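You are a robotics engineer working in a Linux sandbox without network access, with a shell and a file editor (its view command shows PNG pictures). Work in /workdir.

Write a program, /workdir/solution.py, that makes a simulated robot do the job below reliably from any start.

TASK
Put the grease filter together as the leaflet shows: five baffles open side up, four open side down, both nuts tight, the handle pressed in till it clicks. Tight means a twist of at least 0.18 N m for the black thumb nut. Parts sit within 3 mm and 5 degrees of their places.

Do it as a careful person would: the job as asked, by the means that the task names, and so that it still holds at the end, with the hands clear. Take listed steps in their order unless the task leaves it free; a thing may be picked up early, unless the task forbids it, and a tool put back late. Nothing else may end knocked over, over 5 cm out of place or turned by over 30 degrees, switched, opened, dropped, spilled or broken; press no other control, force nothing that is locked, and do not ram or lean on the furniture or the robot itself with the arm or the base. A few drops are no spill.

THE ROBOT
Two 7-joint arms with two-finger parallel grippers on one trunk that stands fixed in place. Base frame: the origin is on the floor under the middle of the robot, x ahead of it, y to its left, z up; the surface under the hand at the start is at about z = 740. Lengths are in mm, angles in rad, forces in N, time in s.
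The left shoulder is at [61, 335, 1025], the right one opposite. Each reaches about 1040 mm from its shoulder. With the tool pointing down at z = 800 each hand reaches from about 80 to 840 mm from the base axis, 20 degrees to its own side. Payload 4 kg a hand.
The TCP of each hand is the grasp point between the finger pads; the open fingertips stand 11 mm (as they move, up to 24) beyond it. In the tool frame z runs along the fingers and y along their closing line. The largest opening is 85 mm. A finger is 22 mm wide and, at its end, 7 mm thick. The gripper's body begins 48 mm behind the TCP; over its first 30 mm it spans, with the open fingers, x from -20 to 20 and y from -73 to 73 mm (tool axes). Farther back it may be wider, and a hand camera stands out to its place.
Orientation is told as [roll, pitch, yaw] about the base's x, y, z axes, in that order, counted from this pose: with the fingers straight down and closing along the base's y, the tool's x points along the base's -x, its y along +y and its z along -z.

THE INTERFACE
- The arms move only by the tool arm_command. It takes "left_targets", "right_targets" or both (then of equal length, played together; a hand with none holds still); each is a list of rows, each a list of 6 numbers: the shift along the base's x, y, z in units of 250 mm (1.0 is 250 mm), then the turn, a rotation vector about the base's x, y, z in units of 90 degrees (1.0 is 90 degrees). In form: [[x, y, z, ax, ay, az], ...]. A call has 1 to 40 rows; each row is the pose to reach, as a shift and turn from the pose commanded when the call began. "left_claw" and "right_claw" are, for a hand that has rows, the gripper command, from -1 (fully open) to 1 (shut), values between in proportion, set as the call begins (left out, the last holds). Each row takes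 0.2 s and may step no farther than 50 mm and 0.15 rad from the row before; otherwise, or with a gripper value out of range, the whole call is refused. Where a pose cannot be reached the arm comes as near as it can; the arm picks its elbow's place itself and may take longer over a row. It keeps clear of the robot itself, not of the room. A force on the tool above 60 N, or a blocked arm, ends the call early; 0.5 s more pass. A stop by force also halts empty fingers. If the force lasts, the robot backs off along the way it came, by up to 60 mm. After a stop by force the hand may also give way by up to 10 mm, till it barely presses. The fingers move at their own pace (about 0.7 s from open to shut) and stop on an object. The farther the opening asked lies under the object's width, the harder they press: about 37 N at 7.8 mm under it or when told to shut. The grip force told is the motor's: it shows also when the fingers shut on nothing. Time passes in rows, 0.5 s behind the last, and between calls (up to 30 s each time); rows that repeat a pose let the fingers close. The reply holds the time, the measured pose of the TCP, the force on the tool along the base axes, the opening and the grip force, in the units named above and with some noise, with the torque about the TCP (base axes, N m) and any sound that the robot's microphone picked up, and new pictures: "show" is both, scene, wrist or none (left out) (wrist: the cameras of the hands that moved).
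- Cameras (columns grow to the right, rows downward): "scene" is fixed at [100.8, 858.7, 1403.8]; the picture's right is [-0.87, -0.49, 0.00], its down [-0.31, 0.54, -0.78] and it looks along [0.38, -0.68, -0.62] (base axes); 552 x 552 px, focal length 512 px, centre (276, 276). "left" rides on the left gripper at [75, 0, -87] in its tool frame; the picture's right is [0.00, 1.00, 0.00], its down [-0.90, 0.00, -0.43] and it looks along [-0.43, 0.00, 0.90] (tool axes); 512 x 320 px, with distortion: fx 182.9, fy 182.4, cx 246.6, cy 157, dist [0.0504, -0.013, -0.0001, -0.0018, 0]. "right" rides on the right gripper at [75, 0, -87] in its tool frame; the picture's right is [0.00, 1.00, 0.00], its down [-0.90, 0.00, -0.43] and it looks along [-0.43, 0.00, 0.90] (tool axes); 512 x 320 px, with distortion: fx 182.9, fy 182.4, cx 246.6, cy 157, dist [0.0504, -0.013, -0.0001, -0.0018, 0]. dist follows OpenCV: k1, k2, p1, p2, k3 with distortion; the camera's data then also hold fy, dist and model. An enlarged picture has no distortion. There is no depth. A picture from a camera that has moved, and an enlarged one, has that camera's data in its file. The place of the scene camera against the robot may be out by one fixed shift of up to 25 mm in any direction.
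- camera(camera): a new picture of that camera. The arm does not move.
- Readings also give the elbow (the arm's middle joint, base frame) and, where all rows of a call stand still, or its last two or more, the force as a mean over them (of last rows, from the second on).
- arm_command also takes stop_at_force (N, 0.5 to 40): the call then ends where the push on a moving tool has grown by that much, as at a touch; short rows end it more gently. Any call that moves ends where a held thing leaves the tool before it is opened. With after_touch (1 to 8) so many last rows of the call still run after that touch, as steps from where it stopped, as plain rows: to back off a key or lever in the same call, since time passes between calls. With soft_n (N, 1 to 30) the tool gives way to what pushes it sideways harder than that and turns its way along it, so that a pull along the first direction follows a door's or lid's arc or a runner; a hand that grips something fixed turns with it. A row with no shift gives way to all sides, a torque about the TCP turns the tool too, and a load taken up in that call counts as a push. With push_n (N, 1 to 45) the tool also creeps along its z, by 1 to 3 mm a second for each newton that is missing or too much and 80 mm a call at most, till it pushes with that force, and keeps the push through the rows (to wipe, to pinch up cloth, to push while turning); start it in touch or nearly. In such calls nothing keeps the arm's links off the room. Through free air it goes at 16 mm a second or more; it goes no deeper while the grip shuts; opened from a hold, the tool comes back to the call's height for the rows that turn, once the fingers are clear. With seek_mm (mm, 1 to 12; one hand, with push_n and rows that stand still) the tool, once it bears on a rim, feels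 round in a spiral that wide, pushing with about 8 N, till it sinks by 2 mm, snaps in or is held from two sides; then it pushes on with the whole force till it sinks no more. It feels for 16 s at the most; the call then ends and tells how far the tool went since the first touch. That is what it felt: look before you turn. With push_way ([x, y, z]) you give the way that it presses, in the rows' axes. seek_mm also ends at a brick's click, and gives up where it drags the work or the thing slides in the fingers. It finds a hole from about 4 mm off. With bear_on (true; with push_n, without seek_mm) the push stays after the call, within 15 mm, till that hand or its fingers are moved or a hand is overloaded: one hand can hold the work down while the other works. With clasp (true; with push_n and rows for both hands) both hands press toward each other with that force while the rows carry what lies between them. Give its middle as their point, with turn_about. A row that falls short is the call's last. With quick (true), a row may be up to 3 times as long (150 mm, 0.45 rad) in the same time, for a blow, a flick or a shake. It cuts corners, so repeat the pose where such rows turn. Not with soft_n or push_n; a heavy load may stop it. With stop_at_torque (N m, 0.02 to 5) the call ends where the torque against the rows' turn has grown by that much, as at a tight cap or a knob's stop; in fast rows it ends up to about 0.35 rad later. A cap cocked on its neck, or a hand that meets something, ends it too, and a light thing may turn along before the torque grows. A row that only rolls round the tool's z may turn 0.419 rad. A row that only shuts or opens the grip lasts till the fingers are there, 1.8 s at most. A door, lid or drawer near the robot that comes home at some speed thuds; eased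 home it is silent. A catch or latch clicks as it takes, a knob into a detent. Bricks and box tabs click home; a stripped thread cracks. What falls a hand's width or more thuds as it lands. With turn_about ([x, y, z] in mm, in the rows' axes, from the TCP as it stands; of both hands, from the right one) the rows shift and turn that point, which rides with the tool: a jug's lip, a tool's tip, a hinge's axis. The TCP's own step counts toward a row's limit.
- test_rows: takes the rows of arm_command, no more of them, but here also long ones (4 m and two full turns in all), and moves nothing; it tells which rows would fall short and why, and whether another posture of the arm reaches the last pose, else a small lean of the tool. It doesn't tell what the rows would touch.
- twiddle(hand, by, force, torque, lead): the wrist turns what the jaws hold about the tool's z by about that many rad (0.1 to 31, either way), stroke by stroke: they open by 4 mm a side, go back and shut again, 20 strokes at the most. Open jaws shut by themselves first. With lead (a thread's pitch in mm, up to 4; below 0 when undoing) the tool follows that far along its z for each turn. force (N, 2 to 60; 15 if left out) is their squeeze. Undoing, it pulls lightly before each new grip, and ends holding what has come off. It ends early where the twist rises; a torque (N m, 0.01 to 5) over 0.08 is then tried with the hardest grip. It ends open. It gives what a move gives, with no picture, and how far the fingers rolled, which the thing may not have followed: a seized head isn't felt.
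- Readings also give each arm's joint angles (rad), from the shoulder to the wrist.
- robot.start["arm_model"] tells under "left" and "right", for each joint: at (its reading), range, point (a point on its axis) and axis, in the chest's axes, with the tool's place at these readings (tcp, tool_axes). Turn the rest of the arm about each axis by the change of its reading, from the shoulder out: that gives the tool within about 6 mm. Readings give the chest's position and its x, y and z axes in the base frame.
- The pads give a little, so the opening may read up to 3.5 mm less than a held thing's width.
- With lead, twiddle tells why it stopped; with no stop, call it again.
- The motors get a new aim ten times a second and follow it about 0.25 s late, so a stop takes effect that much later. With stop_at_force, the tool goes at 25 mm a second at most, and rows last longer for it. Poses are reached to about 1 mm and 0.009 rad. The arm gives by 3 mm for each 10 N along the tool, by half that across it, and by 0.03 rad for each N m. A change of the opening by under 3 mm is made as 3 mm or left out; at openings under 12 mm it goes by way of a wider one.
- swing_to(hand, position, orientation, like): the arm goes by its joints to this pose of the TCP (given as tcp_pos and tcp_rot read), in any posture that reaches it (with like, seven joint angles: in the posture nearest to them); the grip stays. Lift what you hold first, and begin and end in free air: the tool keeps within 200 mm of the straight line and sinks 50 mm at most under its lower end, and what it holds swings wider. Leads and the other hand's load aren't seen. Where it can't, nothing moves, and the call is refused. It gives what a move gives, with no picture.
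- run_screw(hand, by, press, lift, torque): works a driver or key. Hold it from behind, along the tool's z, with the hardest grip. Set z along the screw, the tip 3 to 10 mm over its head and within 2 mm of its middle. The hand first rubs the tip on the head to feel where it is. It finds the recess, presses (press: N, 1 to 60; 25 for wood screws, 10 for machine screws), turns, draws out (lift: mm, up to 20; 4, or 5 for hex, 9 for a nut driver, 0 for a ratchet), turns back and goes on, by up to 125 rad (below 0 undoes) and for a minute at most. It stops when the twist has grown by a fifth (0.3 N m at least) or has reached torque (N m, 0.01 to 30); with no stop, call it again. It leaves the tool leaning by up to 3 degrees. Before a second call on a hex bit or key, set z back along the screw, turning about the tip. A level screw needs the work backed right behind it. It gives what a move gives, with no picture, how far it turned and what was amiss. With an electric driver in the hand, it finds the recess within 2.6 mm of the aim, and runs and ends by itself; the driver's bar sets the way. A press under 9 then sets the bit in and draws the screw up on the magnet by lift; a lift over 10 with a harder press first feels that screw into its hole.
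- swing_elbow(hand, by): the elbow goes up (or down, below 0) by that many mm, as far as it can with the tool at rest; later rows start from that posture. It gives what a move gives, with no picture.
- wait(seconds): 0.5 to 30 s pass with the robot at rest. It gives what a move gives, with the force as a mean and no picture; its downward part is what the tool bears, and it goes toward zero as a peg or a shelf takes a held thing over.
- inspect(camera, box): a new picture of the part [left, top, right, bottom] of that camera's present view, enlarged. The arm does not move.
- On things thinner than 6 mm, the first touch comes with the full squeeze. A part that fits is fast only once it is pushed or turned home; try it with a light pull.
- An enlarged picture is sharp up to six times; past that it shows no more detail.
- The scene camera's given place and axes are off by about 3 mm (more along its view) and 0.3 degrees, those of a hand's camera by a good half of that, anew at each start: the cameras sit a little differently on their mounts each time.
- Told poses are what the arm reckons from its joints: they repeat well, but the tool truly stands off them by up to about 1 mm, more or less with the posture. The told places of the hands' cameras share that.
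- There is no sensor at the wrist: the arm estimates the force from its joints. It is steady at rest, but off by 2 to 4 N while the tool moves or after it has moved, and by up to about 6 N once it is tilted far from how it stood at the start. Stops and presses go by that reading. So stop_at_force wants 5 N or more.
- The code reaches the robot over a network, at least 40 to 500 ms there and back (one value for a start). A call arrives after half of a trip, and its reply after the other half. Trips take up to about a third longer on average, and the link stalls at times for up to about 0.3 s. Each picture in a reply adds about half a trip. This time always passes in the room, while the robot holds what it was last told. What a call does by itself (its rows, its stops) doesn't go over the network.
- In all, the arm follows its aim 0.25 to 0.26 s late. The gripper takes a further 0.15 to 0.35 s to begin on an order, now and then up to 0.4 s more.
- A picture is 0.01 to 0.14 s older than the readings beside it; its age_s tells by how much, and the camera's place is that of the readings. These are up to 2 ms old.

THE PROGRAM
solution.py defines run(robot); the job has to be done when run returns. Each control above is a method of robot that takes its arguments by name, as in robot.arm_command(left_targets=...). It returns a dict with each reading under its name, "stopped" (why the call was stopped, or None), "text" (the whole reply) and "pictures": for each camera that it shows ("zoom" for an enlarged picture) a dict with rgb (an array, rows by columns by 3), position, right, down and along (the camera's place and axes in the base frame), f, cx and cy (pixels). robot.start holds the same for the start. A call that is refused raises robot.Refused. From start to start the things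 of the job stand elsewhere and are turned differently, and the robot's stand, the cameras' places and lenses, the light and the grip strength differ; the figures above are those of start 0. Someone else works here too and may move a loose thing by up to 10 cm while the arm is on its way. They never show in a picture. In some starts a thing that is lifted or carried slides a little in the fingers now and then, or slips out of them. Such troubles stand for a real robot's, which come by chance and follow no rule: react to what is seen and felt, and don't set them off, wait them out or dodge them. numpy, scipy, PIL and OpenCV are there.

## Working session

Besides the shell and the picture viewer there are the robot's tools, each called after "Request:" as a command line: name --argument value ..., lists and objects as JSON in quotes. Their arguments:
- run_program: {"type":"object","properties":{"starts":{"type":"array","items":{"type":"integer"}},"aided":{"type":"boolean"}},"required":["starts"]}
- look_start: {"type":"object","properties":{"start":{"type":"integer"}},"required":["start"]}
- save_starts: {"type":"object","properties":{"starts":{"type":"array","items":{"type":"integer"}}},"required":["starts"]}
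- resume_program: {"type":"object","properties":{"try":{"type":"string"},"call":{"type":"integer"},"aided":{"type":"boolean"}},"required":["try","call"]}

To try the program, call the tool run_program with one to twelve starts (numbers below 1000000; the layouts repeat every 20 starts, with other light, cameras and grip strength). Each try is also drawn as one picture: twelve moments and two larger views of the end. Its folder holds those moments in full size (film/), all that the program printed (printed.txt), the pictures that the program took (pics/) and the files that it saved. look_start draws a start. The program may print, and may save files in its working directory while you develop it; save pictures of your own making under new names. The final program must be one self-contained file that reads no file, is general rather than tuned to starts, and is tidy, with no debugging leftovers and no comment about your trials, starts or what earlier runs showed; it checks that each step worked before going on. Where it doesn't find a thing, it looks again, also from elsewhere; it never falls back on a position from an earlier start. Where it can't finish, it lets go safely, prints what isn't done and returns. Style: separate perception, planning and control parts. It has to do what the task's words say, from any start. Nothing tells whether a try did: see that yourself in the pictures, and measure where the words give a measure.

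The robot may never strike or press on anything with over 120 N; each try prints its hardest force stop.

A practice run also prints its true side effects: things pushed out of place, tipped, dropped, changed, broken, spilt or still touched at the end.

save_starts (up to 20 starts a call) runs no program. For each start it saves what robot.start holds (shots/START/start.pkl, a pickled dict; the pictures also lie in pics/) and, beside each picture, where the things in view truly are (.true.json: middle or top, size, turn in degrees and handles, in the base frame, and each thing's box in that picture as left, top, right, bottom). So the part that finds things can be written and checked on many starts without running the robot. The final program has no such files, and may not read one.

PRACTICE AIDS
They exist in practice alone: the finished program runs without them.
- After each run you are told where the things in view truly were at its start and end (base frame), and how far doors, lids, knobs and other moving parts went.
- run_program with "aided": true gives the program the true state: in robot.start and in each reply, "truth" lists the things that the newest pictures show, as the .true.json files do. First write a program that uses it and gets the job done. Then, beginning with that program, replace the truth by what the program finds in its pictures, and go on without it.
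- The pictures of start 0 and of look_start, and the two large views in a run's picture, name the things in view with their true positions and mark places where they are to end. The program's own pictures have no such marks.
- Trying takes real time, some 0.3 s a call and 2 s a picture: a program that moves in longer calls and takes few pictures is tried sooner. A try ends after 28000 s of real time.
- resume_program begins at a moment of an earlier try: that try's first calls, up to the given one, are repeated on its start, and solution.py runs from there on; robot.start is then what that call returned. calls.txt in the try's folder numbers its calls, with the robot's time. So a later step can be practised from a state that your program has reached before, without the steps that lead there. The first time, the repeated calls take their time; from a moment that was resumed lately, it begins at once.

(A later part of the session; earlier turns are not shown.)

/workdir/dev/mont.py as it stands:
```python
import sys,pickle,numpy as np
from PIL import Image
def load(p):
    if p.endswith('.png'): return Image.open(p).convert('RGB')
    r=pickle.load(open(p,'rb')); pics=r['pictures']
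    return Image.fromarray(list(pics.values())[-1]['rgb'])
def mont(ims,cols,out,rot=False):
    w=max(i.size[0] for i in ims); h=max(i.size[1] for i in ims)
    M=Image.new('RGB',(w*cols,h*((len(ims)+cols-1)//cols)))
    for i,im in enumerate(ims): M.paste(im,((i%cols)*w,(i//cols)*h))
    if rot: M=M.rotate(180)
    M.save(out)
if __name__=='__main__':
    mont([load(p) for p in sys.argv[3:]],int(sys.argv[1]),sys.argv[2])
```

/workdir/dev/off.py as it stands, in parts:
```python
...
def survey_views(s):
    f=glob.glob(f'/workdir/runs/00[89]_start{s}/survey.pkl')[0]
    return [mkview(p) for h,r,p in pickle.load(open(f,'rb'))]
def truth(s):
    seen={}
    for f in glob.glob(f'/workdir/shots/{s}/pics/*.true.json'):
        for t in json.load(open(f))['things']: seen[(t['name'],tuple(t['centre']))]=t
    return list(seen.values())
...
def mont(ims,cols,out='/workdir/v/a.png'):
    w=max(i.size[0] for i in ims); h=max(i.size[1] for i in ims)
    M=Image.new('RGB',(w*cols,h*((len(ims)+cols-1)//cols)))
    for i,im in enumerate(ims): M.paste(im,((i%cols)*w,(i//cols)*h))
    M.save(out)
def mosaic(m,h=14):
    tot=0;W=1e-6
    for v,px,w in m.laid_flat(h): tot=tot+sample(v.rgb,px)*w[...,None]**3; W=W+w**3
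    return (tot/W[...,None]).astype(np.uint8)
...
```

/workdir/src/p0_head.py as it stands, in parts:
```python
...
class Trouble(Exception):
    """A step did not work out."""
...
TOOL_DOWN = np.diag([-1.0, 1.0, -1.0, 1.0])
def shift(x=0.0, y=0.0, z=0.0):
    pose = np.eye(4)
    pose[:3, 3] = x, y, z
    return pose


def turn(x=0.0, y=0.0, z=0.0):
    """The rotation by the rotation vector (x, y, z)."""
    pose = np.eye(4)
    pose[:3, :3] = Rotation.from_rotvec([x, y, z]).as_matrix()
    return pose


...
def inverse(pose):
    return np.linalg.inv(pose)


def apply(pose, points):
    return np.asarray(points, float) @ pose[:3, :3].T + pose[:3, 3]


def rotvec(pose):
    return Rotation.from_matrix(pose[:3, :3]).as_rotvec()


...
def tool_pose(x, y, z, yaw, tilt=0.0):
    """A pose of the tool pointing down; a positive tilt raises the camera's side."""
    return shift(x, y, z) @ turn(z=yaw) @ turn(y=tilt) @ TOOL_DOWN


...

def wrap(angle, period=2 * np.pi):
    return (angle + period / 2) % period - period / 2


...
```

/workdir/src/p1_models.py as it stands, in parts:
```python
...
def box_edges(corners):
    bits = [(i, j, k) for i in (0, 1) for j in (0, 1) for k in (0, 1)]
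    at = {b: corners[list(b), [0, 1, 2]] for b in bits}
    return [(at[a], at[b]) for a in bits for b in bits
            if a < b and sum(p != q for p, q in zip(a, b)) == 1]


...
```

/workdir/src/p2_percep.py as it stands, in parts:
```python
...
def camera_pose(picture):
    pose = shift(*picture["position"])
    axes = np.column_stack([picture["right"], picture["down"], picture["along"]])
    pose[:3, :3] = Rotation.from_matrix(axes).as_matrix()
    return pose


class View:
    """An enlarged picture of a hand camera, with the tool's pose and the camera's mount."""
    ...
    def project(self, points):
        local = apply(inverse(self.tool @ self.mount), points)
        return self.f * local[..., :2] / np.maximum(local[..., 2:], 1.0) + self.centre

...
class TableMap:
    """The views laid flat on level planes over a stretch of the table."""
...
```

View /workdir/start0/pics/000_scene.png

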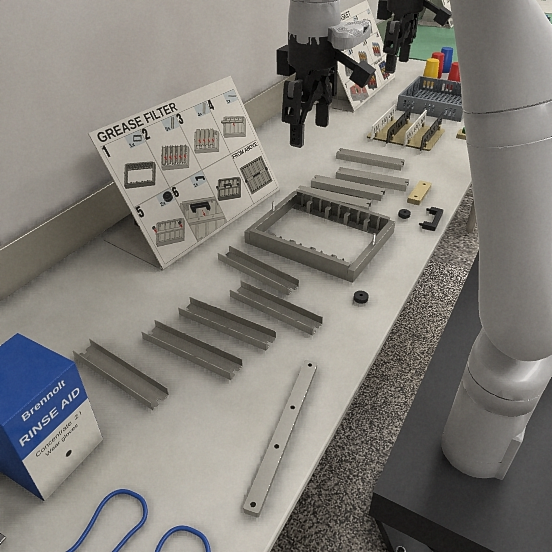

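```bash
cd /workdir; ls runs/006_start8 runs/007_start8 | head -60; cat runs/007_start8/printed.txt | cut -c1-220 | head -40; python3 - <<'E'
exec(open('/workdir/dev/off.py').read())
for t in truth(8): print(t)
E
```

```text
runs/006_start8:
barhover.pkl
barin.pkl
barout.pkl
calls.txt
film
film.png
full.pkl
nut0.pkl
nuthand.pkl
nuthover.pkl
nuttouch.pkl
pics
printed.txt
solution.py

runs/007_start8:
calls.txt
film
film.png
printed.txt
solution.py
s [540.6, 126.8, 870.5] [-0.002, -0.002, 0.108] F [0.0, -0.1, -0.7] w 43.1 0.1 
{'stopped': None, 'text': 'left hand would fall short: row 1 (row 1: joint 7 at its end (1 is at the shoulder); short by 47.0 mm and 0.052 rad; another posture of the arm reaches the last pose)', 'left hand would fall sh
a [587.0, 565.7, 851.1] [-0.002, -0.005, -0.271] F [0.7, -0.8, -0.2] w 46.0 0.1 
   >> ['left hand out of reach, approached as far as the arm can: row 10 (row 10: joint 7 at its end (1 is at the shoulder); short by 4.0 mm and 0.0 rad)', "left joints allow a turn about the tool's z of: [0.0, -6.109]"]
[-0.906, 1.515, -1.894, 1.255, 1.616, 1.89, 3.06] [308.1, 669.0, 1054.2] dict_keys(['stopped', 'text', 'clock', 'left_tcp_pos', 'left_tcp_rot', 'left_wrist_force', 'left_ft_torque', 'left_grip_width', 'left_grasp_force',
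a [586.0, 566.3, 800.9] [0.003, -0.002, -0.269] F [0.4, 0.0, 1.1] w 46.0 0.1 
   >> ["left joints allow a turn about the tool's z of: [0.0, -6.109]"]
[-0.941, 1.52, -1.728, 1.302, 1.566, 1.735, 3.044] [296.9, 677.0, 1052.9]
a [587.6, 566.1, 802.2] [0.003, 0.002, -0.271] F [1.2, 0.6, 0.5] w 46.0 0.1 
   >> ['left hand out of reach, approached as far as the arm can: row 1']
[-0.946, 1.436, -1.593, 1.295, 1.452, 1.63, 3.06] [294.1, 675.0, 1087.0]
a [592.3, 613.7, 850.2] [0.0, 0.002, -0.798] F [0.6, 0.1, 0.3] w 46.9 0.0 
   >> []
[-0.428, 0.867, 0.131, 1.159, -0.108, 1.124, -1.784] [350.0, 468.0, 1296.1]
{'name': 'filter frame', 'centre': [546.0, 78.0, 768.0], 'size': [268.0, 216.0, 56.0], 'yaw': -84.0, 'tilt': 0, 'foot_top_z': [740.0, 796.0], 'box': [88, 73, 241, 185]}
{'name': 'steel baffle', 'centre': [566.0, 270.0, 749.0], 'size': [36.0, 190.0, 18.0], 'yaw': -86.0, 'tilt': 0, 'foot_top_z': [740.0, 758.0], 'box': [251, 99, 270, 178]}
{'name': 'steel baffle', 'centre': [565.0, 330.0, 749.0], 'size': [36.0, 190.0, 18.0], 'yaw': -90.0, 'tilt': 0, 'foot_top_z': [740.0, 758.0], 'box': [276, 98, 300, 178]}
{'name': 'steel baffle', 'centre': [558.0, 389.0, 749.0], 'size': [36.0, 190.0, 18.0], 'yaw': -93.0, 'tilt': 0, 'foot_top_z': [740.0, 758.0], 'box': [297, 94, 333, 176]}
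{'name': 'steel baffle', 'centre': [580.0, 454.0, 749.0], 'size': [36.0, 190.0, 18.0], 'yaw': -89.0, 'tilt': 0, 'foot_top_z': [740.0, 758.0], 'box': [323, 104, 359, 183]}
{'name': 'steel baffle', 'centre': [592.0, 614.0, 749.0], 'size': [36.0, 190.0, 18.0], 'yaw': 72.0, 'tilt': 0, 'foot_top_z': [740.0, 758.0], 'box': [374, 109, 450, 188]}
{'name': 'steel baffle', 'centre': [514.0, -109.0, 749.0], 'size': [36.0, 190.0, 18.0], 'yaw': -89.0, 'tilt': 180, 'foot_top_z': [740.0, 758.0], 'box': [51, 69, 113, 160]}
{'name': 'steel baffle', 'centre': [595.0, -163.0, 749.0], 'size': [36.0, 190.0, 18.0], 'yaw': -90.0, 'tilt': 180, 'foot_top_z': [740.0, 758.0], 'box': [44, 111, 101, 189]}
{'name': 'steel baffle', 'centre': [617.0, -245.0, 749.0], 'size': [36.0, 190.0, 18.0], 'yaw': -89.0, 'tilt': 180, 'foot_top_z': [740.0, 758.0], 'box': [8, 120, 71, 197]}
{'name': 'steel baffle', 'centre': [534.0, -361.0, 749.0], 'size': [36.0, 190.0, 18.0], 'yaw': -90.0, 'tilt': 180, 'foot_top_z': [740.0, 758.0], 'box': [-27, 109, 7, 168]}
{'name': 'clamp bar', 'centre': [392.0, 389.0, 746.0], 'size': [272.0, 22.0, 12.0], 'yaw': -78.0, 'tilt': 0, 'foot_top_z': [740.0, 752.0], 'box': [256, 29, 407, 79]}
{'name': 'black thumb nut', 'centre': [357.0, 142.0, 747.0], 'size': [28.0, 28.0, 15.0], 'yaw': -143.0, 'tilt': 0, 'foot_top_z': [740.0, 755.0], 'box': [186, 23, 203, 43]}
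{'name': 'black thumb nut', 'centre': [351.0, -151.0, 747.0], 'size': [28.0, 28.0, 15.0], 'yaw': -164.0, 'tilt': 0, 'foot_top_z': [740.0, 755.0], 'box': [12, 16, 37, 36]}
{'name': 'black filter handle', 'centre': [362.0, 2.0, 747.0], 'size': [88.0, 14.0, 40.0], 'yaw': -145.0, 'tilt': 90, 'foot_top_z': [740.0, 754.0], 'box': [89, 1, 145, 63]}
{'name': 'handle block', 'centre': [400.0, -250.0, 747.0], 'size': [104.0, 32.0, 14.0], 'yaw': -90.0, 'tilt': 0, 'foot_top_z': [740.0, 754.0], 'box': [-27, 48, 22, 68]}
{'name': 'leaflet', 'centre': [814.0, 203.0, 873.0], 'size': [420.0, 193.0, 265.0], 'yaw': -88.0, 'tilt': 0, 'foot_top_z': [740.0, 1005.0], 'box': [117, 191, 330, 326]}
```

```bash
cd /workdir; cat runs/006_start8/printed.txt | cut -c1-200 | head -70
```

```text
lift [564.6, 286.8, 850.7] [0.002, -0.002, 0.068] F [-0.8, -0.4, -1.5] w 2.4 31.1 
in [555.2, -4.6, 771.4] [0.0, -0.001, 0.108] F [0.4, 0.0, 1.1] w 2.4 31.4 
lift [565.1, 312.8, 849.9] [0.0, 0.0, 0.002] F [-0.2, -0.2, -0.7] w 2.4 31.4 
in [537.1, 159.1, 770.9] [0.003, 0.002, 0.103] F [0.9, 0.6, 0.4] w 2.4 31.0 
lift [557.9, 388.9, 849.6] [0.002, 0.0, -0.058] F [0.6, 0.5, -1.7] w 36.1 37.2 
in [551.7, 27.1, 771.6] [-0.002, -0.016, 0.105] F [-0.2, 0.2, 4.0] w 36.1 37.0 
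lift [579.7, 453.8, 850.4] [-0.002, 0.0, 0.021] F [-0.4, -0.6, -1.9] w 36.1 36.8 
in [541.0, 127.1, 769.8] [0.0, -0.002, 0.108] F [0.2, 1.9, 2.4] w 36.1 36.7 
lift [586.3, 574.5, 787.2] [0.003, -0.002, -0.264] F [0.4, 0.2, 0.3] w 0.0 29.1 
in [541.4, 38.7, 789.0] [-0.022, -0.012, 0.101] F [-0.8, 0.6, 2.9] w 0.0 0.1 stopped in row 1 (left hand): the force on the tool changed by as much as was asked; the c
lift [514.0, -108.9, 849.8] [0.003, 0.002, 0.019] F [0.7, 1.2, -1.2] w 2.4 31.3 
in [537.4, 151.7, 777.3] [0.003, 0.0, 0.103] F [0.0, 0.8, -0.2] w 2.4 31.3 
lift [593.8, -162.8, 849.3] [-0.003, 0.0, 0.0] F [0.1, 1.2, -0.6] w 2.4 31.1 
in [543.5, 102.4, 777.9] [-0.002, 0.002, 0.106] F [-0.6, 0.8, 0.9] w 2.4 30.6 
lift [616.3, -243.6, 849.0] [-0.012, -0.004, 0.021] F [-0.4, -0.5, -5.3] w 36.3 36.6 
in [549.2, 54.1, 793.0] [0.005, -0.002, 0.11] F [-0.4, 0.3, 0.1] w 36.7 37.3 stopped in row 1 (right hand): the force on the tool changed by as much as was asked; the 
lift [534.2, -361.8, 848.0] [0.0, -0.002, 0.0] F [-0.5, -0.3, -0.4] w 0.0 25.7 stopped in row 2 (right hand): the held thing left the tool; the commanded pose is now the
in [553.8, 2.8, 777.0] [-0.002, 0.004, 0.105] F [0.6, 0.7, 1.4] w 0.0 25.5 
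lift [392.2, 389.0, 849.3] [0.007, 0.0, 1.78] F [0.3, -0.3, -1.0] w 0.0 30.1 
hover [545.5, 77.9, 827.5] [0.003, 0.002, 1.679] F [0.2, -0.2, -0.6] w 0.0 29.7 
in [545.0, 78.6, 798.3] [0.002, 0.0, 1.679] F [0.7, 0.6, 4.4] w 0.0 30.0 stopped in row 1 (left hand): the force on the tool changed by as much as was asked; the c
lift [355.6, 143.8, 846.2] [-0.002, 0.005, 0.005] F [-0.2, -0.6, -1.8] w 0.0 28.2 
nut touch [531.2, 205.6, 809.8] [0.003, 0.01, 0.001] F [-0.3, -0.4, -0.6] w 0.0 27.9 stopped in row 1 (left hand): the force on the tool changed by as much as was asked; the c
   >> ["left joints allow a turn about the tool's z of: [1.047, -6.283]", 'stops so far: 1, the hardest at 68 N', "stopped in row 1 (left hand): the force on the tool changed by as much as was asked; 
tw [531.3, 205.6, 809.8] [0.003, 0.01, 0.003] F [0.0, -0.6, -0.9] w 0.0 27.9 the jaws are shut, and hold nothing
   >> ['stops so far: 1, the hardest at 68 N', 'fingers rolled: 0.0', 'strokes: 0', 'stopped: the jaws are shut, and hold nothing']
```

```bash
cd /workdir; cat > dev/t4.py <<'E'
exec(open('/workdir/dev/off.py').read())
ims=[]
for s in map(int,sys.argv[1:]):
    V=survey_views(s); m=TableMap(V,(120,-620),(940,760))
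    a=mosaic(m)[::-1].copy(); im=Image.fromarray(a); d=ImageDraw.Draw(im)
    for y in (335,-335):
        cx,cy=(61-120)/2,(760-y)/2; r=712/2; d.ellipse([cx-r,cy-r,cx+r,cy+r],outline=(255,0,0) if y>0 else (0,0,255))
    d.text((5,5),str(s),fill=(255,255,0)); ims.append(im)
mont(ims,3)
E
python3 dev/t4.py 4 14 5 10 16 2
```

```text
(no output)
```

View /workdir/v/a.png

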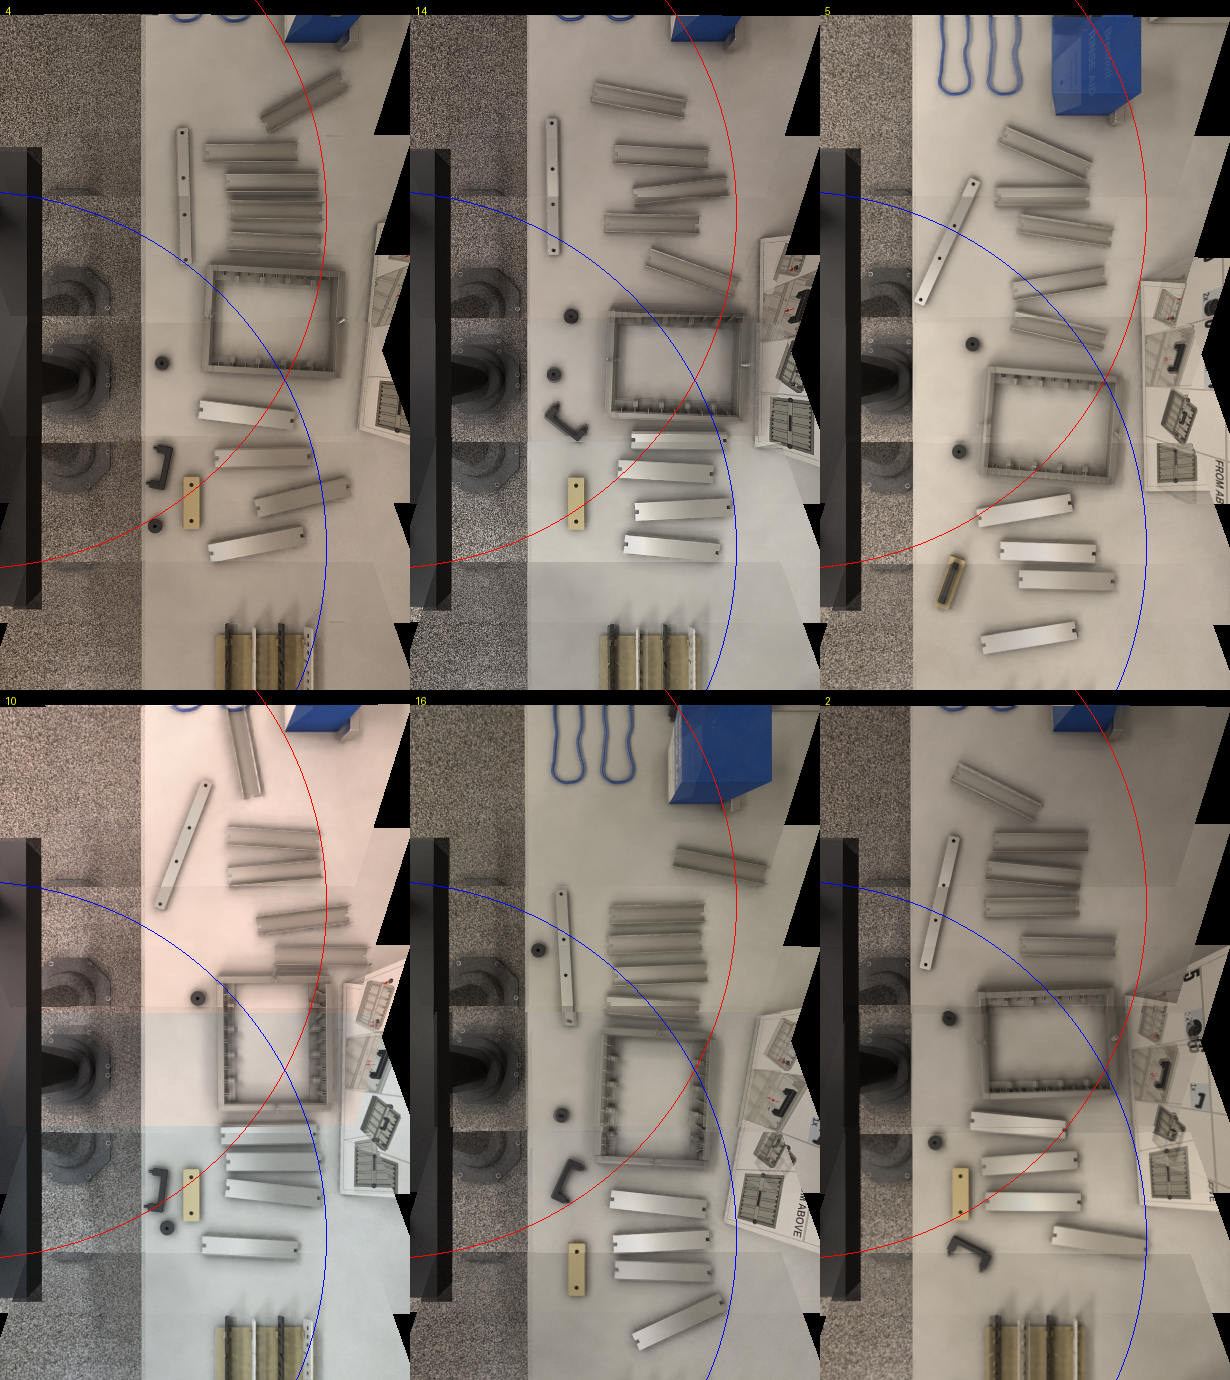

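```bash
cd /workdir; ls runs/005_start8; python3 - <<'E'
import pickle
for w in (85,46,14):
    r=pickle.load(open(f'runs/005_start8/open{w}.pkl','rb')); print(r.keys())
    for k,p in r['pictures'].items(): print(k,{a:(b if a!='rgb' else b.shape) for a,b in p.items()})
E
python3 dev/mont.py 2 v/a.png runs/005_start8/open{85,46,28,14}.pkl; sed -n 1,200p runs/005_start8/solution.py | tail -40
```

```text
across.pkl
calls.txt
film
film.png
hover.pkl
hover2.pkl
in.pkl
in2.pkl
open0.pkl
open14.pkl
open22.pkl
open28.pkl
open36.pkl
open46.pkl
open8.pkl
open85.pkl
out.pkl
out2.pkl
pics
pinch.pkl
printed.txt
solution.py
dict_keys(['stopped', 'text', 'clock', 'left_tcp_pos', 'left_tcp_rot', 'left_wrist_force', 'left_mean force', 'left_ft_torque', 'left_grip_width', 'left_grasp_force', 'left_joint angles', 'left_elbow', 'right_tcp_pos', 'right_tcp_rot', 'right_wrist_force', 'right_mean force', 'right_ft_torque', 'right_grip_width', 'right_grasp_force', 'right_joint angles', 'right_elbow', "left joints allow a turn about the tool's z of", 'chest position', 'chest axes', 'truth', 'pictures'])
left {'position': array([375.4, 558.6, 888. ]), 'right': array([-0.0025,  1.    ,  0.0014]), 'down': array([0.9014, 0.0016, 0.433 ]), 'along': array([ 0.433 ,  0.0023, -0.9014]), 'f': 182.9, 'cx': 246.6, 'cy': 157.0, 'fy': 182.4, 'dist': array([ 0.0504, -0.013 , -0.0001, -0.0018,  0.    ]), 'model': 'radial', 'age_s': 0.033, 'rgb': (320, 512, 3)}
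dict_keys(['stopped', 'text', 'clock', 'left_tcp_pos', 'left_tcp_rot', 'left_wrist_force', 'left_mean force', 'left_ft_torque', 'left_grip_width', 'left_grasp_force', 'left_joint angles', 'left_elbow', 'right_tcp_pos', 'right_tcp_rot', 'right_wrist_force', 'right_mean force', 'right_ft_torque', 'right_grip_width', 'right_grasp_force', 'right_joint angles', 'right_elbow', "left joints allow a turn about the tool's z of", 'chest position', 'chest axes', 'truth', 'pictures'])
left {'position': array([375.8, 558.1, 888. ]), 'right': array([-0.0031,  1.    ,  0.0018]), 'down': array([0.9016, 0.002 , 0.4325]), 'along': array([ 0.4325,  0.003 , -0.9016]), 'f': 182.9, 'cx': 246.6, 'cy': 157.0, 'fy': 182.4, 'dist': array([ 0.0504, -0.013 , -0.0001, -0.0018,  0.    ]), 'model': 'radial', 'age_s': 0.041, 'rgb': (320, 512, 3)}
dict_keys(['stopped', 'text', 'clock', 'left_tcp_pos', 'left_tcp_rot', 'left_wrist_force', 'left_mean force', 'left_ft_torque', 'left_grip_width', 'left_grasp_force', 'left_joint angles', 'left_elbow', 'right_tcp_pos', 'right_tcp_rot', 'right_wrist_force', 'right_mean force', 'right_ft_torque', 'right_grip_width', 'right_grasp_force', 'right_joint angles', 'right_elbow', "left joints allow a turn about the tool's z of", 'chest position', 'chest axes', 'truth', 'pictures'])
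left {'position': array([374.9, 558. , 887.5]), 'right': array([-0.005,  1.   ,  0.004]), 'down': array([0.8994, 0.0027, 0.4372]), 'along': array([ 0.4372,  0.0058, -0.8994]), 'f': 182.9, 'cx': 246.6, 'cy': 157.0, 'fy': 182.4, 'dist': array([ 0.0504, -0.013 , -0.0001, -0.0018,  0.    ]), 'model': 'radial', 'age_s': 0.047, 'rgb': (320, 512, 3)}
    P=np.atleast_2d(P)-c['position']; z=P@c['along']; x=P@c['right']/z; y=P@c['down']/z
    if 'dist' in c:
        k1,k2,p1,p2,k3=c['dist']; r2=x*x+y*y; g=1+k1*r2+k2*r2*r2
        x,y=x*g+2*p1*x*y+p2*(r2+2*x*x), y*g+p1*(r2+2*y*y)+2*p2*x*y
    return np.c_[c['f']*x+c['cx'],c.get('fy',c['f'])*y+c['cy']]
def run(robot):
    b=Bot(robot); h='left'
    def st(n):
        r=b.last; print(n,r[h+'_tcp_pos'],r[h+'_tcp_rot'],'F',r[h+'_wrist_force'],'w',r[h+'_grip_width'],r[h+'_grasp_force'],'t',r['clock'],r['stopped'])
    cl=lambda w: 1-2*w/85
    b.move(h,[450,560,800],rpy=[0,0,0]); st('arr')
    for d in ([0,0,0],[0.3,0,0],[0.3,0.3,0],[0.3,0.3,0.3],[0,0,0]):
        b.move(h,np.array([450,560,800])+d,rpy=[0,0,0],hold=0); st('corr%s'%d)
    for w in (85,46,36,28,22,14,8,0):
        b.move(h,[450,560,800],rpy=[0,0,0],claw=cl(w),hold=4,show='wrist'); st(w); b.save(f'open{w}',b.last)
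        b.move(h,[450,560,770],rpy=[0,0,0])
        b.move(h,[450,560,745],rpy=[0,0,0],stop_at_force=6,step=2); st(' touch')
        if w==85: print(b.last['text'])
    # flange pinch
    a=np.radians(4); n=np.array([-np.sin(a),np.cos(a),0])
    P=np.array([566,270,740.])
    b.move(h,[450,560,830],claw=cl(14))
    b.move(h,P+n*17.4+[0,0,90],rpy=[0,0,a]); b.move(h,P+n*17.4+[0,0,50],rpy=[0,0,a])
    b.move(h,P+n*17.4+[0,0,27.5],rpy=[0,0,a],stop_at_force=8); st('down')
    b.move(h,claw=1,hold=4); st('pinch')
    b.move(h,P+n*17.4+[0,0,90],rpy=[0,0,a],show='wrist'); st('lift'); b.save('pinch',b.last); print(b.last['text'])
    F=np.array([546,78,740.]); a=np.radians(6); n=np.array([-np.sin(a),np.cos(a),0])
    b.move(h,F+n*(-100+17.4)+[0,0,90],rpy=[0,0,a]);b.move(h,F+n*(-100+17.4)+[0,0,72],rpy=[0,0,a],show='wrist'); st('hover'); b.save('hover',b.last)
    b.move(h,F+n*(-100+17.4)+[0,0,29],rpy=[0,0,a],stop_at_force=8,show='wrist'); st('in'); b.save('in',b.last)
    b.move(h,claw=cl(10),hold=4); st('open')
    b.move(h,F+n*(-100+17.4)+[0,0,120],rpy=[0,0,a],show='wrist'); b.save('out',b.last)
    P=np.array([580,454,740.]);a=np.radians(1)
    b.move(h,P+[0,0,90],rpy=[0,0,a],claw=cl(46));b.move(h,P+[0,0,50],rpy=[0,0,a]);b.move(h,P+[0,0,26],rpy=[0,0,a],stop_at_force=8); st('down')
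    b.move(h,claw=1,hold=4); st('grip')
    b.move(h,P+[0,0,90],rpy=[0,0,a],show='wrist'); st('lift'); b.save('across',b.last)
    a=np.radians(6)
    b.move(h,F+[0,0,90],rpy=[0,0,a]);b.move(h,F+[0,0,72],rpy=[0,0,a],show='wrist'); st('hover'); b.save('hover2',b.last)
    b.move(h,F+[0,0,27],rpy=[0,0,a],stop_at_force=8,show='wrist'); st('in'); b.save('in2',b.last)
    b.move(h,claw=cl(44),hold=4); st('open')
    b.move(h,F+[0,0,150],rpy=[0,0,a],show='wrist'); b.save('out2',b.last)
```

View /workdir/v/a.png

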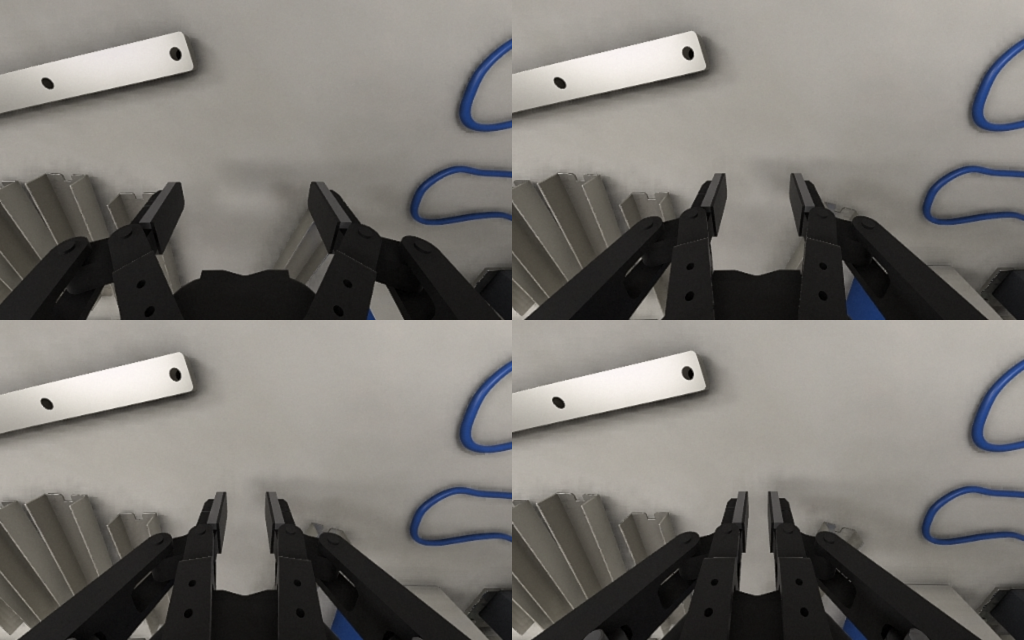

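```bash
cd /workdir; cat > src/p4_control.py <<'E'
# ======================================================================================
# Control
# ======================================================================================

class Arm:
    """One arm with its gripper and its camera. It keeps track of the pose last commanded."""

    ROW_SHIFT, ROW_TURN, ROWS = 45.0, 0.14, 40

    def __init__(self, robot, name):
        self.robot, self.name = robot, name
        self.side = 1 if name == "left" else -1
        self.read(robot.start)
        self.aim = self.pose
        self.told_mount = inverse(self.pose) @ camera_pose(robot.start["pictures"][name])
        self.mount = self.told_mount

    def read(self, reply):
        name = self.name
        roll, pitch, yaw = reply[name + "_tcp_rot"]
        self.pose = shift(*reply[name + "_tcp_pos"]) @ turn(z=yaw) @ turn(y=pitch) @ turn(x=roll) @ TOOL_DOWN
        self.opening = reply[name + "_grip_width"]
        self.force = np.array(reply[name + "_wrist_force"])
        self.joints = np.array(reply[name + "_joint angles"])
        self.reply = reply

    def call(self, control, **arguments):
        """Runs a control that leaves the arm commanded to where it stands."""
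        self.read(getattr(self.robot, control)(**arguments))
        self.aim = self.pose
        return self.reply

    def move(self, *goals, opening=None, stride=ROW_SHIFT, rest=0, **options):
        """Goes through the poses in straight lines. Tells why it stopped, if it did."""
        poses, last = [], self.aim
        for goal in goals:
            poses += between(last, goal, stride, self.ROW_TURN)
            last = goal
        poses += [last] * rest
        if opening is not None:
            options[self.name + "_claw"] = float(np.clip(1 - 2 * opening / 85, -1, 1))
        for first in range(0, len(poses), self.ROWS):
            part = poses[first:first + self.ROWS]
            rows = [[*map(float, (pose[:3, 3] - self.aim[:3, 3]) / 250),
                     *map(float, rotvec(pose @ inverse(self.aim)) / (np.pi / 2))] for pose in part]
            reply = self.robot.arm_command(**{self.name + "_targets": rows}, **options)
            self.read(reply)
            if any("out of reach" in key for key in reply):
                self.aim = self.pose
                raise Trouble(f"the {self.name} arm fell short")
            if reply["stopped"] or "push_n" in options:
                self.aim = self.pose
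                return reply["stopped"]
            self.aim = blend(part[-1], self.pose, 0.3)
        return None

    def grip(self, opening):
        self.move(opening=opening, rest=4)

    def look(self, box):
        picture = self.robot.inspect(camera=self.name, box=[int(edge) for edge in box])["pictures"]["zoom"]
        return View(picture, camera_pose(picture) @ inverse(self.told_mount), self.mount, self.opening)

E
python3 - <<'E'
p='/workdir/src/p0_head.py'; s=open(p).read()
s=s.replace('''def wrap(angle''','''def blend(start, end, share):
    """The pose that share of the way from start to end."""
    pose = turn(*share * rotvec(end @ inverse(start))) @ start
    pose[:3, 3] = start[:3, 3] + share * (end[:3, 3] - start[:3, 3])
    return pose


def gap(start, end):
    """The distance and the angle between two poses."""
    return np.linalg.norm(end[:3, 3] - start[:3, 3]), np.linalg.norm(rotvec(end @ inverse(start)))


def between(start, end, stride, angle):
    """Evenly spaced poses after start and up to end."""
    count = int(max(1, *np.ceil(np.divide(gap(start, end), (stride, angle)))))
    return [blend(start, end, (k + 1) / count) for k in range(count)]


def wrap(angle''')
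open(p,'w').write(s)
E
cat > dev/mk.sh <<'E'
#!/bin/bash
# usage: mk.sh [extra dev files]
cd /workdir; cat src/p*.py "$@" > solution.py; python3 -m py_compile solution.py
E
chmod +x dev/mk.sh
cat > dev/x_fingers.py <<'E'
import pickle
def run(robot):
    log=[]
    arms=[Arm(robot,n) for n in ('right','left')]
    for a in arms:
        print(a.name,a.pose[:3,3],a.joints)
        s=a.side; x,y,z=400,s*420,1100; yaw=s*np.pi/2
        az=np.arctan2(y-s*335,x-61); spin=s*(yaw-az)
        a.move(shift(z=max(0,1100-a.pose[2,3]))@a.pose)
        try:
            a.call('swing_to',hand=a.name,position=[x,y,z],orientation=[0,0,yaw],like=[-az,0.6,0,1.3,0,1.3,np.pi-spin])
        except robot.Refused as e: print('REFUSED',e)
        print('  ->',a.pose[:3,3],a.joints,a.reply['stopped'],a.reply['clock'])
        a.move(tool_pose(400,s*540,1060,yaw))
    for a in arms:
        s=a.side
        for x,y in ((400,540),(400,300),(400,60),(600,60),(600,300),(600,540)):
            a.move(tool_pose(x,s*y,1060,s*np.pi/2))
            log.append((a.name,'survey',a.look([108,0,404,185])))
            if x==400 and y!=60: log.append((a.name,'fingers',a.look([150,150,350,275])))
        a.move(tool_pose(400,s*540,1060,s*np.pi/2))
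    pickle.dump([(n,k,dict(rgb=v.rgb.astype(np.uint8),f=v.f,cx=v.centre[0],cy=v.centre[1]),v.tool,v.mount,v.gripper.shape and 85) for n,k,v in log],open('survey.pkl','wb'))
E
dev/mk.sh dev/x_fingers.py; python3 -c "
import pickle;r=pickle.load(open('shots/0/start.pkl','rb'));print(r.keys(),r['pictures'].keys())"
```

```text
dict_keys(['stopped', 'text', 'clock', 'left_tcp_pos', 'left_tcp_rot', 'left_wrist_force', 'left_ft_torque', 'left_grip_width', 'left_grasp_force', 'left_joint angles', 'left_elbow', 'right_tcp_pos', 'right_tcp_rot', 'right_wrist_force', 'right_ft_torque', 'right_grip_width', 'right_grasp_force', 'right_joint angles', 'right_elbow', 'chest position', 'chest axes', 'pictures', 'arm_model']) dict_keys(['scene', 'right', 'left'])
```

Request:
run_program --starts '[0,1,2,5,6,7,11,13,14,16,17,18]'

```text
start 0: the program ran to its end; ended at 48 s after 36 calls; force stops 0; side effects: none; picture: runs/010_start0/film.png
truly, at the start (base frame, mm): 
truly, at the end (base frame, mm): 
right [ 444.1 -313.  1064.3] [-0.864  0.614 -1.555  1.567  0.614  1.564  2.45 ]
  -> [ 400.  -419.9 1099.6] [-0.29   0.096 -0.033  1.587  0.005  1.463  1.831] None 6.3
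left [ 444.9  115.6 1067.3] [ 0.197  0.351 -0.45   1.396  0.152  1.428  2.496]
  -> [ 400.   420.5 1099.8] [-0.576  0.11  -0.356  1.578  0.04   1.461  1.787] None 12.2

start 1: the program ran to its end; ended at 52 s after 36 calls; force stops 0; side effects: none; picture: runs/010_start1/film.png
truly, at the start (base frame, mm): 
truly, at the end (base frame, mm): 
right [ 478.6 -397.  1039.6] [ 0.611  0.44   1.162  1.564 -0.408  1.407 -2.557]
  -> [ 400.  -419.9 1099.6] [-0.154  0.093  0.126  1.59  -0.016  1.463  1.848] None 14.5
left [ 541.1   50.7 1080.8] [ 0.393  0.635 -0.307  0.88   0.182  1.649  2.513]
  -> [ 399.9  420.3 1100.4] [-0.581  0.108 -0.353  1.578  0.031  1.463  1.794] None 20.4

start 2: the program ran to its end; ended at 42 s after 36 calls; force stops 0; side effects: none; picture: runs/010_start2/film.png
truly, at the start (base frame, mm): 
truly, at the end (base frame, mm): 
right [ 416.3 -195.6 1096.5] [-0.443  0.319 -1.1    1.494  0.284  1.499  2.485]
  -> [ 399.7 -420.1 1099.8] [-0.295  0.094 -0.03   1.587 -0.002  1.461  1.833] None 5.0
left [ 424.2  177.3 1084.2] [-0.009  0.241 -0.524  1.494  0.12   1.442  2.625]
  -> [ 399.8  419.9 1100. ] [-0.564  0.108 -0.335  1.578  0.031  1.463  1.799] None 10.3

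start 5: the program ran to its end; ended at 43 s after 36 calls; force stops 0; side effects: none; picture: runs/010_start5/film.png
truly, at the start (base frame, mm): 
truly, at the end (base frame, mm): 
right [ 462.4 -286.2 1027.1] [-0.737  0.674 -1.48   1.6    0.674  1.491  2.358]
  -> [ 399.4 -420.  1100. ] [-0.286  0.094 -0.031  1.587  0.007  1.463  1.826] None 5.9
left [ 519.8  157.7 1026.5] [-0.058  0.552 -0.723  1.314  0.358  1.407  2.494]
  -> [ 400.5  420.  1099.8] [-0.611  0.113 -0.396  1.574  0.044  1.464  1.784] None 11.8

start 6: the program ran to its end; ended at 49 s after 36 calls; force stops 0; side effects: none; picture: runs/010_start6/film.png
truly, at the start (base frame, mm): 
truly, at the end (base frame, mm): 
right [ 484.8 -245.7 1061.6] [-0.482  0.501 -1.1    1.426  0.443  1.48   2.536]
  -> [ 399.6 -420.3 1099.4] [-0.229  0.093  0.038  1.59  -0.003  1.461  1.834] None 5.2
left [ 474.2  265.3 1035.4] [-0.15   0.311 -0.414  1.55   0.127  1.307  2.862]
  -> [ 399.9  419.9 1099.9] [-0.564  0.108 -0.337  1.578  0.031  1.461  1.799] None 11.9

start 7: the program ran to its end; ended at 43 s after 36 calls; force stops 0; side effects: none; picture: runs/010_start7/film.png
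truly, at the start (base frame, mm): 
truly, at the end (base frame, mm): 
right [ 411.7 -204.8 1089.4] [-0.559  0.37  -1.267  1.532  0.353  1.497  2.426]
  -> [ 400.3 -419.6 1100.1] [-0.276  0.094 -0.016  1.585  0.002  1.463  1.833] None 5.4
left [ 428.   167.6 1066.4] [-0.089  0.291 -0.675  1.518  0.182  1.396  2.545]
  -> [ 399.7  419.7 1100. ] [-0.576  0.11  -0.354  1.576  0.038  1.464  1.789] None 10.5

start 11: the program ran to its end; ended at 69 s after 36 calls; force stops 0; side effects: none; picture: runs/010_start11/film.png
truly, at the start (base frame, mm): 
truly, at the end (base frame, mm): 
right [ 468.  -417.  1013.8] [ 0.449  0.375  0.932  1.641 -0.314  1.285 -2.601]
  -> [ 400.4 -420.1 1099.8] [-0.138  0.093  0.141  1.588 -0.016  1.463  1.852] None 15.2
left [ 455.7   63.1 1097.9] [ 0.241  0.463 -0.611  1.175  0.258  1.578  2.344]
  -> [ 399.3  420.5 1100.2] [-0.569  0.106 -0.342  1.578  0.033  1.463  1.794] None 21.4

start 13: the program ran to its end; ended at 48 s after 36 calls; force stops 0; side effects: none; picture: runs/010_start13/film.png
truly, at the start (base frame, mm): 
truly, at the end (base frame, mm): 
right [ 443.5 -122.1 1088.9] [ 0.127  0.346 -0.541  1.351  0.176  1.492  2.485]
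  -> [ 399.7 -420.  1100. ] [-0.297  0.094 -0.037  1.585  0.002  1.463  1.827] None 3.9
left [ 474.9  263.2 1041.6] [ 2.426 -0.813  1.447  1.573  0.81   1.658  2.201]
  -> [ 400.2  420.2 1100. ] [-0.567  0.11  -0.344  1.576  0.035  1.464  1.791] None 15.3

start 14: the program ran to its end; ended at 54 s after 36 calls; force stops 0; side effects: none; picture: runs/010_start14/film.png
truly, at the start (base frame, mm): 
truly, at the end (base frame, mm): 
right [ 485.9 -243.9  997.1] [-0.433  0.518 -0.981  1.578  0.445  1.283  2.527]
  -> [ 399.9 -419.6 1100.3] [-0.276  0.094 -0.019  1.585  0.005  1.464  1.827] None 5.1
left [ 524.4  290.7 1011.3] [-0.579  0.702 -1.237  1.435  0.66   1.464  2.492]
  -> [ 399.7  420.3 1100.5] [-0.63   0.113 -0.417  1.574  0.047  1.464  1.78 ] None 12.0

start 16: the program ran to its end; ended at 43 s after 36 calls; force stops 0; side effects: none; picture: runs/010_start16/film.png
truly, at the start (base frame, mm): 
truly, at the end (base frame, mm): 
right [ 451.  -302.  1094.4] [-0.801  0.517 -1.433  1.466  0.518  1.592  2.546]
  -> [ 399.5 -419.9 1100.2] [-0.253  0.091  0.014  1.588 -0.005  1.461  1.838] None 5.8
left [ 538.3   74.3 1077.1] [ 0.309  0.606 -0.391  0.96   0.218  1.613  2.515]
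  -> [ 400.1  419.9 1099.6] [-0.586  0.108 -0.363  1.58   0.035  1.459  1.794] None 11.7

start 17: the program ran to its end; ended at 52 s after 36 calls; force stops 0; side effects: none; picture: runs/010_start17/film.png
truly, at the start (base frame, mm): 
truly, at the end (base frame, mm): 
right [ 493.7 -226.9 1012.3] [-0.428  0.583 -1.101  1.504  0.524  1.377  2.436]
  -> [ 400.  -420.1 1100.5] [-0.264  0.094 -0.002  1.583  0.002  1.464  1.833] None 5.0
left [ 503.9  202.1 1054.9] [-0.234  0.496 -0.85   1.347  0.368  1.459  2.546]
  -> [ 399.8  419.6 1100.5] [-0.632  0.112 -0.422  1.576  0.047  1.463  1.78 ] None 11.6

start 18: the program ran to its end; ended at 48 s after 36 calls; force stops 0; side effects: none; picture: runs/010_start18/film.png
truly, at the start (base frame, mm): 
truly, at the end (base frame, mm): 
right [ 437.1 -141.6 1079.3] [-0.028  0.339 -0.7    1.422  0.216  1.457  2.475]
  -> [ 399.5 -419.7 1100.1] [-0.258  0.093  0.005  1.587  0.     1.463  1.833] None 4.2
left [ 484.8  245.8 1061.5] [-0.328  0.398 -0.78   1.431  0.279  1.426  2.686]
  -> [ 400.1  420.4 1100.6] [-0.621  0.113 -0.405  1.573  0.045  1.464  1.782] None 10.3
```

```bash
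cd /workdir; cat >> dev/off.py <<'E'

def rec_views(s,kind,name=None):
    f=sorted(glob.glob(f'/workdir/runs/01[01]_start{s}/survey.pkl'))[-1]
    return [View(p,t,m,o) for n,k,p,t,m,o in pickle.load(open(f,'rb')) if k==kind and name in (None,n)]
E
cat > dev/t5.py <<'E'
exec(open('/workdir/dev/off.py').read())
ims=[]
for s in (0,2):
    v=rec_views(s,'fingers')[0]
    im=cv2.resize(np.clip((v.rgb/255)**0.55*255,0,255).astype(np.uint8),None,fx=2.4,fy=2.4,interpolation=cv2.INTER_CUBIC)
    for sg in (1,-1):
        for a,b in box_edges(box(-11,11,sg*42.65,sg*50,11-37.5,11)):
            p,q=v.project(apply(v.tool,np.array([a,b])))*2.4
            cv2.line(im,tuple(np.int32(p*16-8)),tuple(np.int32(q*16-8)),(255,0,0),1,cv2.LINE_AA,4)
    ims.append(Image.fromarray(im)); print(v.mount)
mont(ims,1)
E
python3 dev/t5.py
```

```text
[[ -0.    -0.9   -0.43  73.9 ]
 [  1.    -0.     0.    -0.2 ]
 [ -0.    -0.43   0.9  -87.1 ]
 [  0.     0.     0.     1.  ]]
[[  0.    -0.9   -0.43  74.82]
 [  1.     0.    -0.    -1.1 ]
 [  0.    -0.43   0.9  -87.05]
 [  0.     0.     0.     1.  ]]
```

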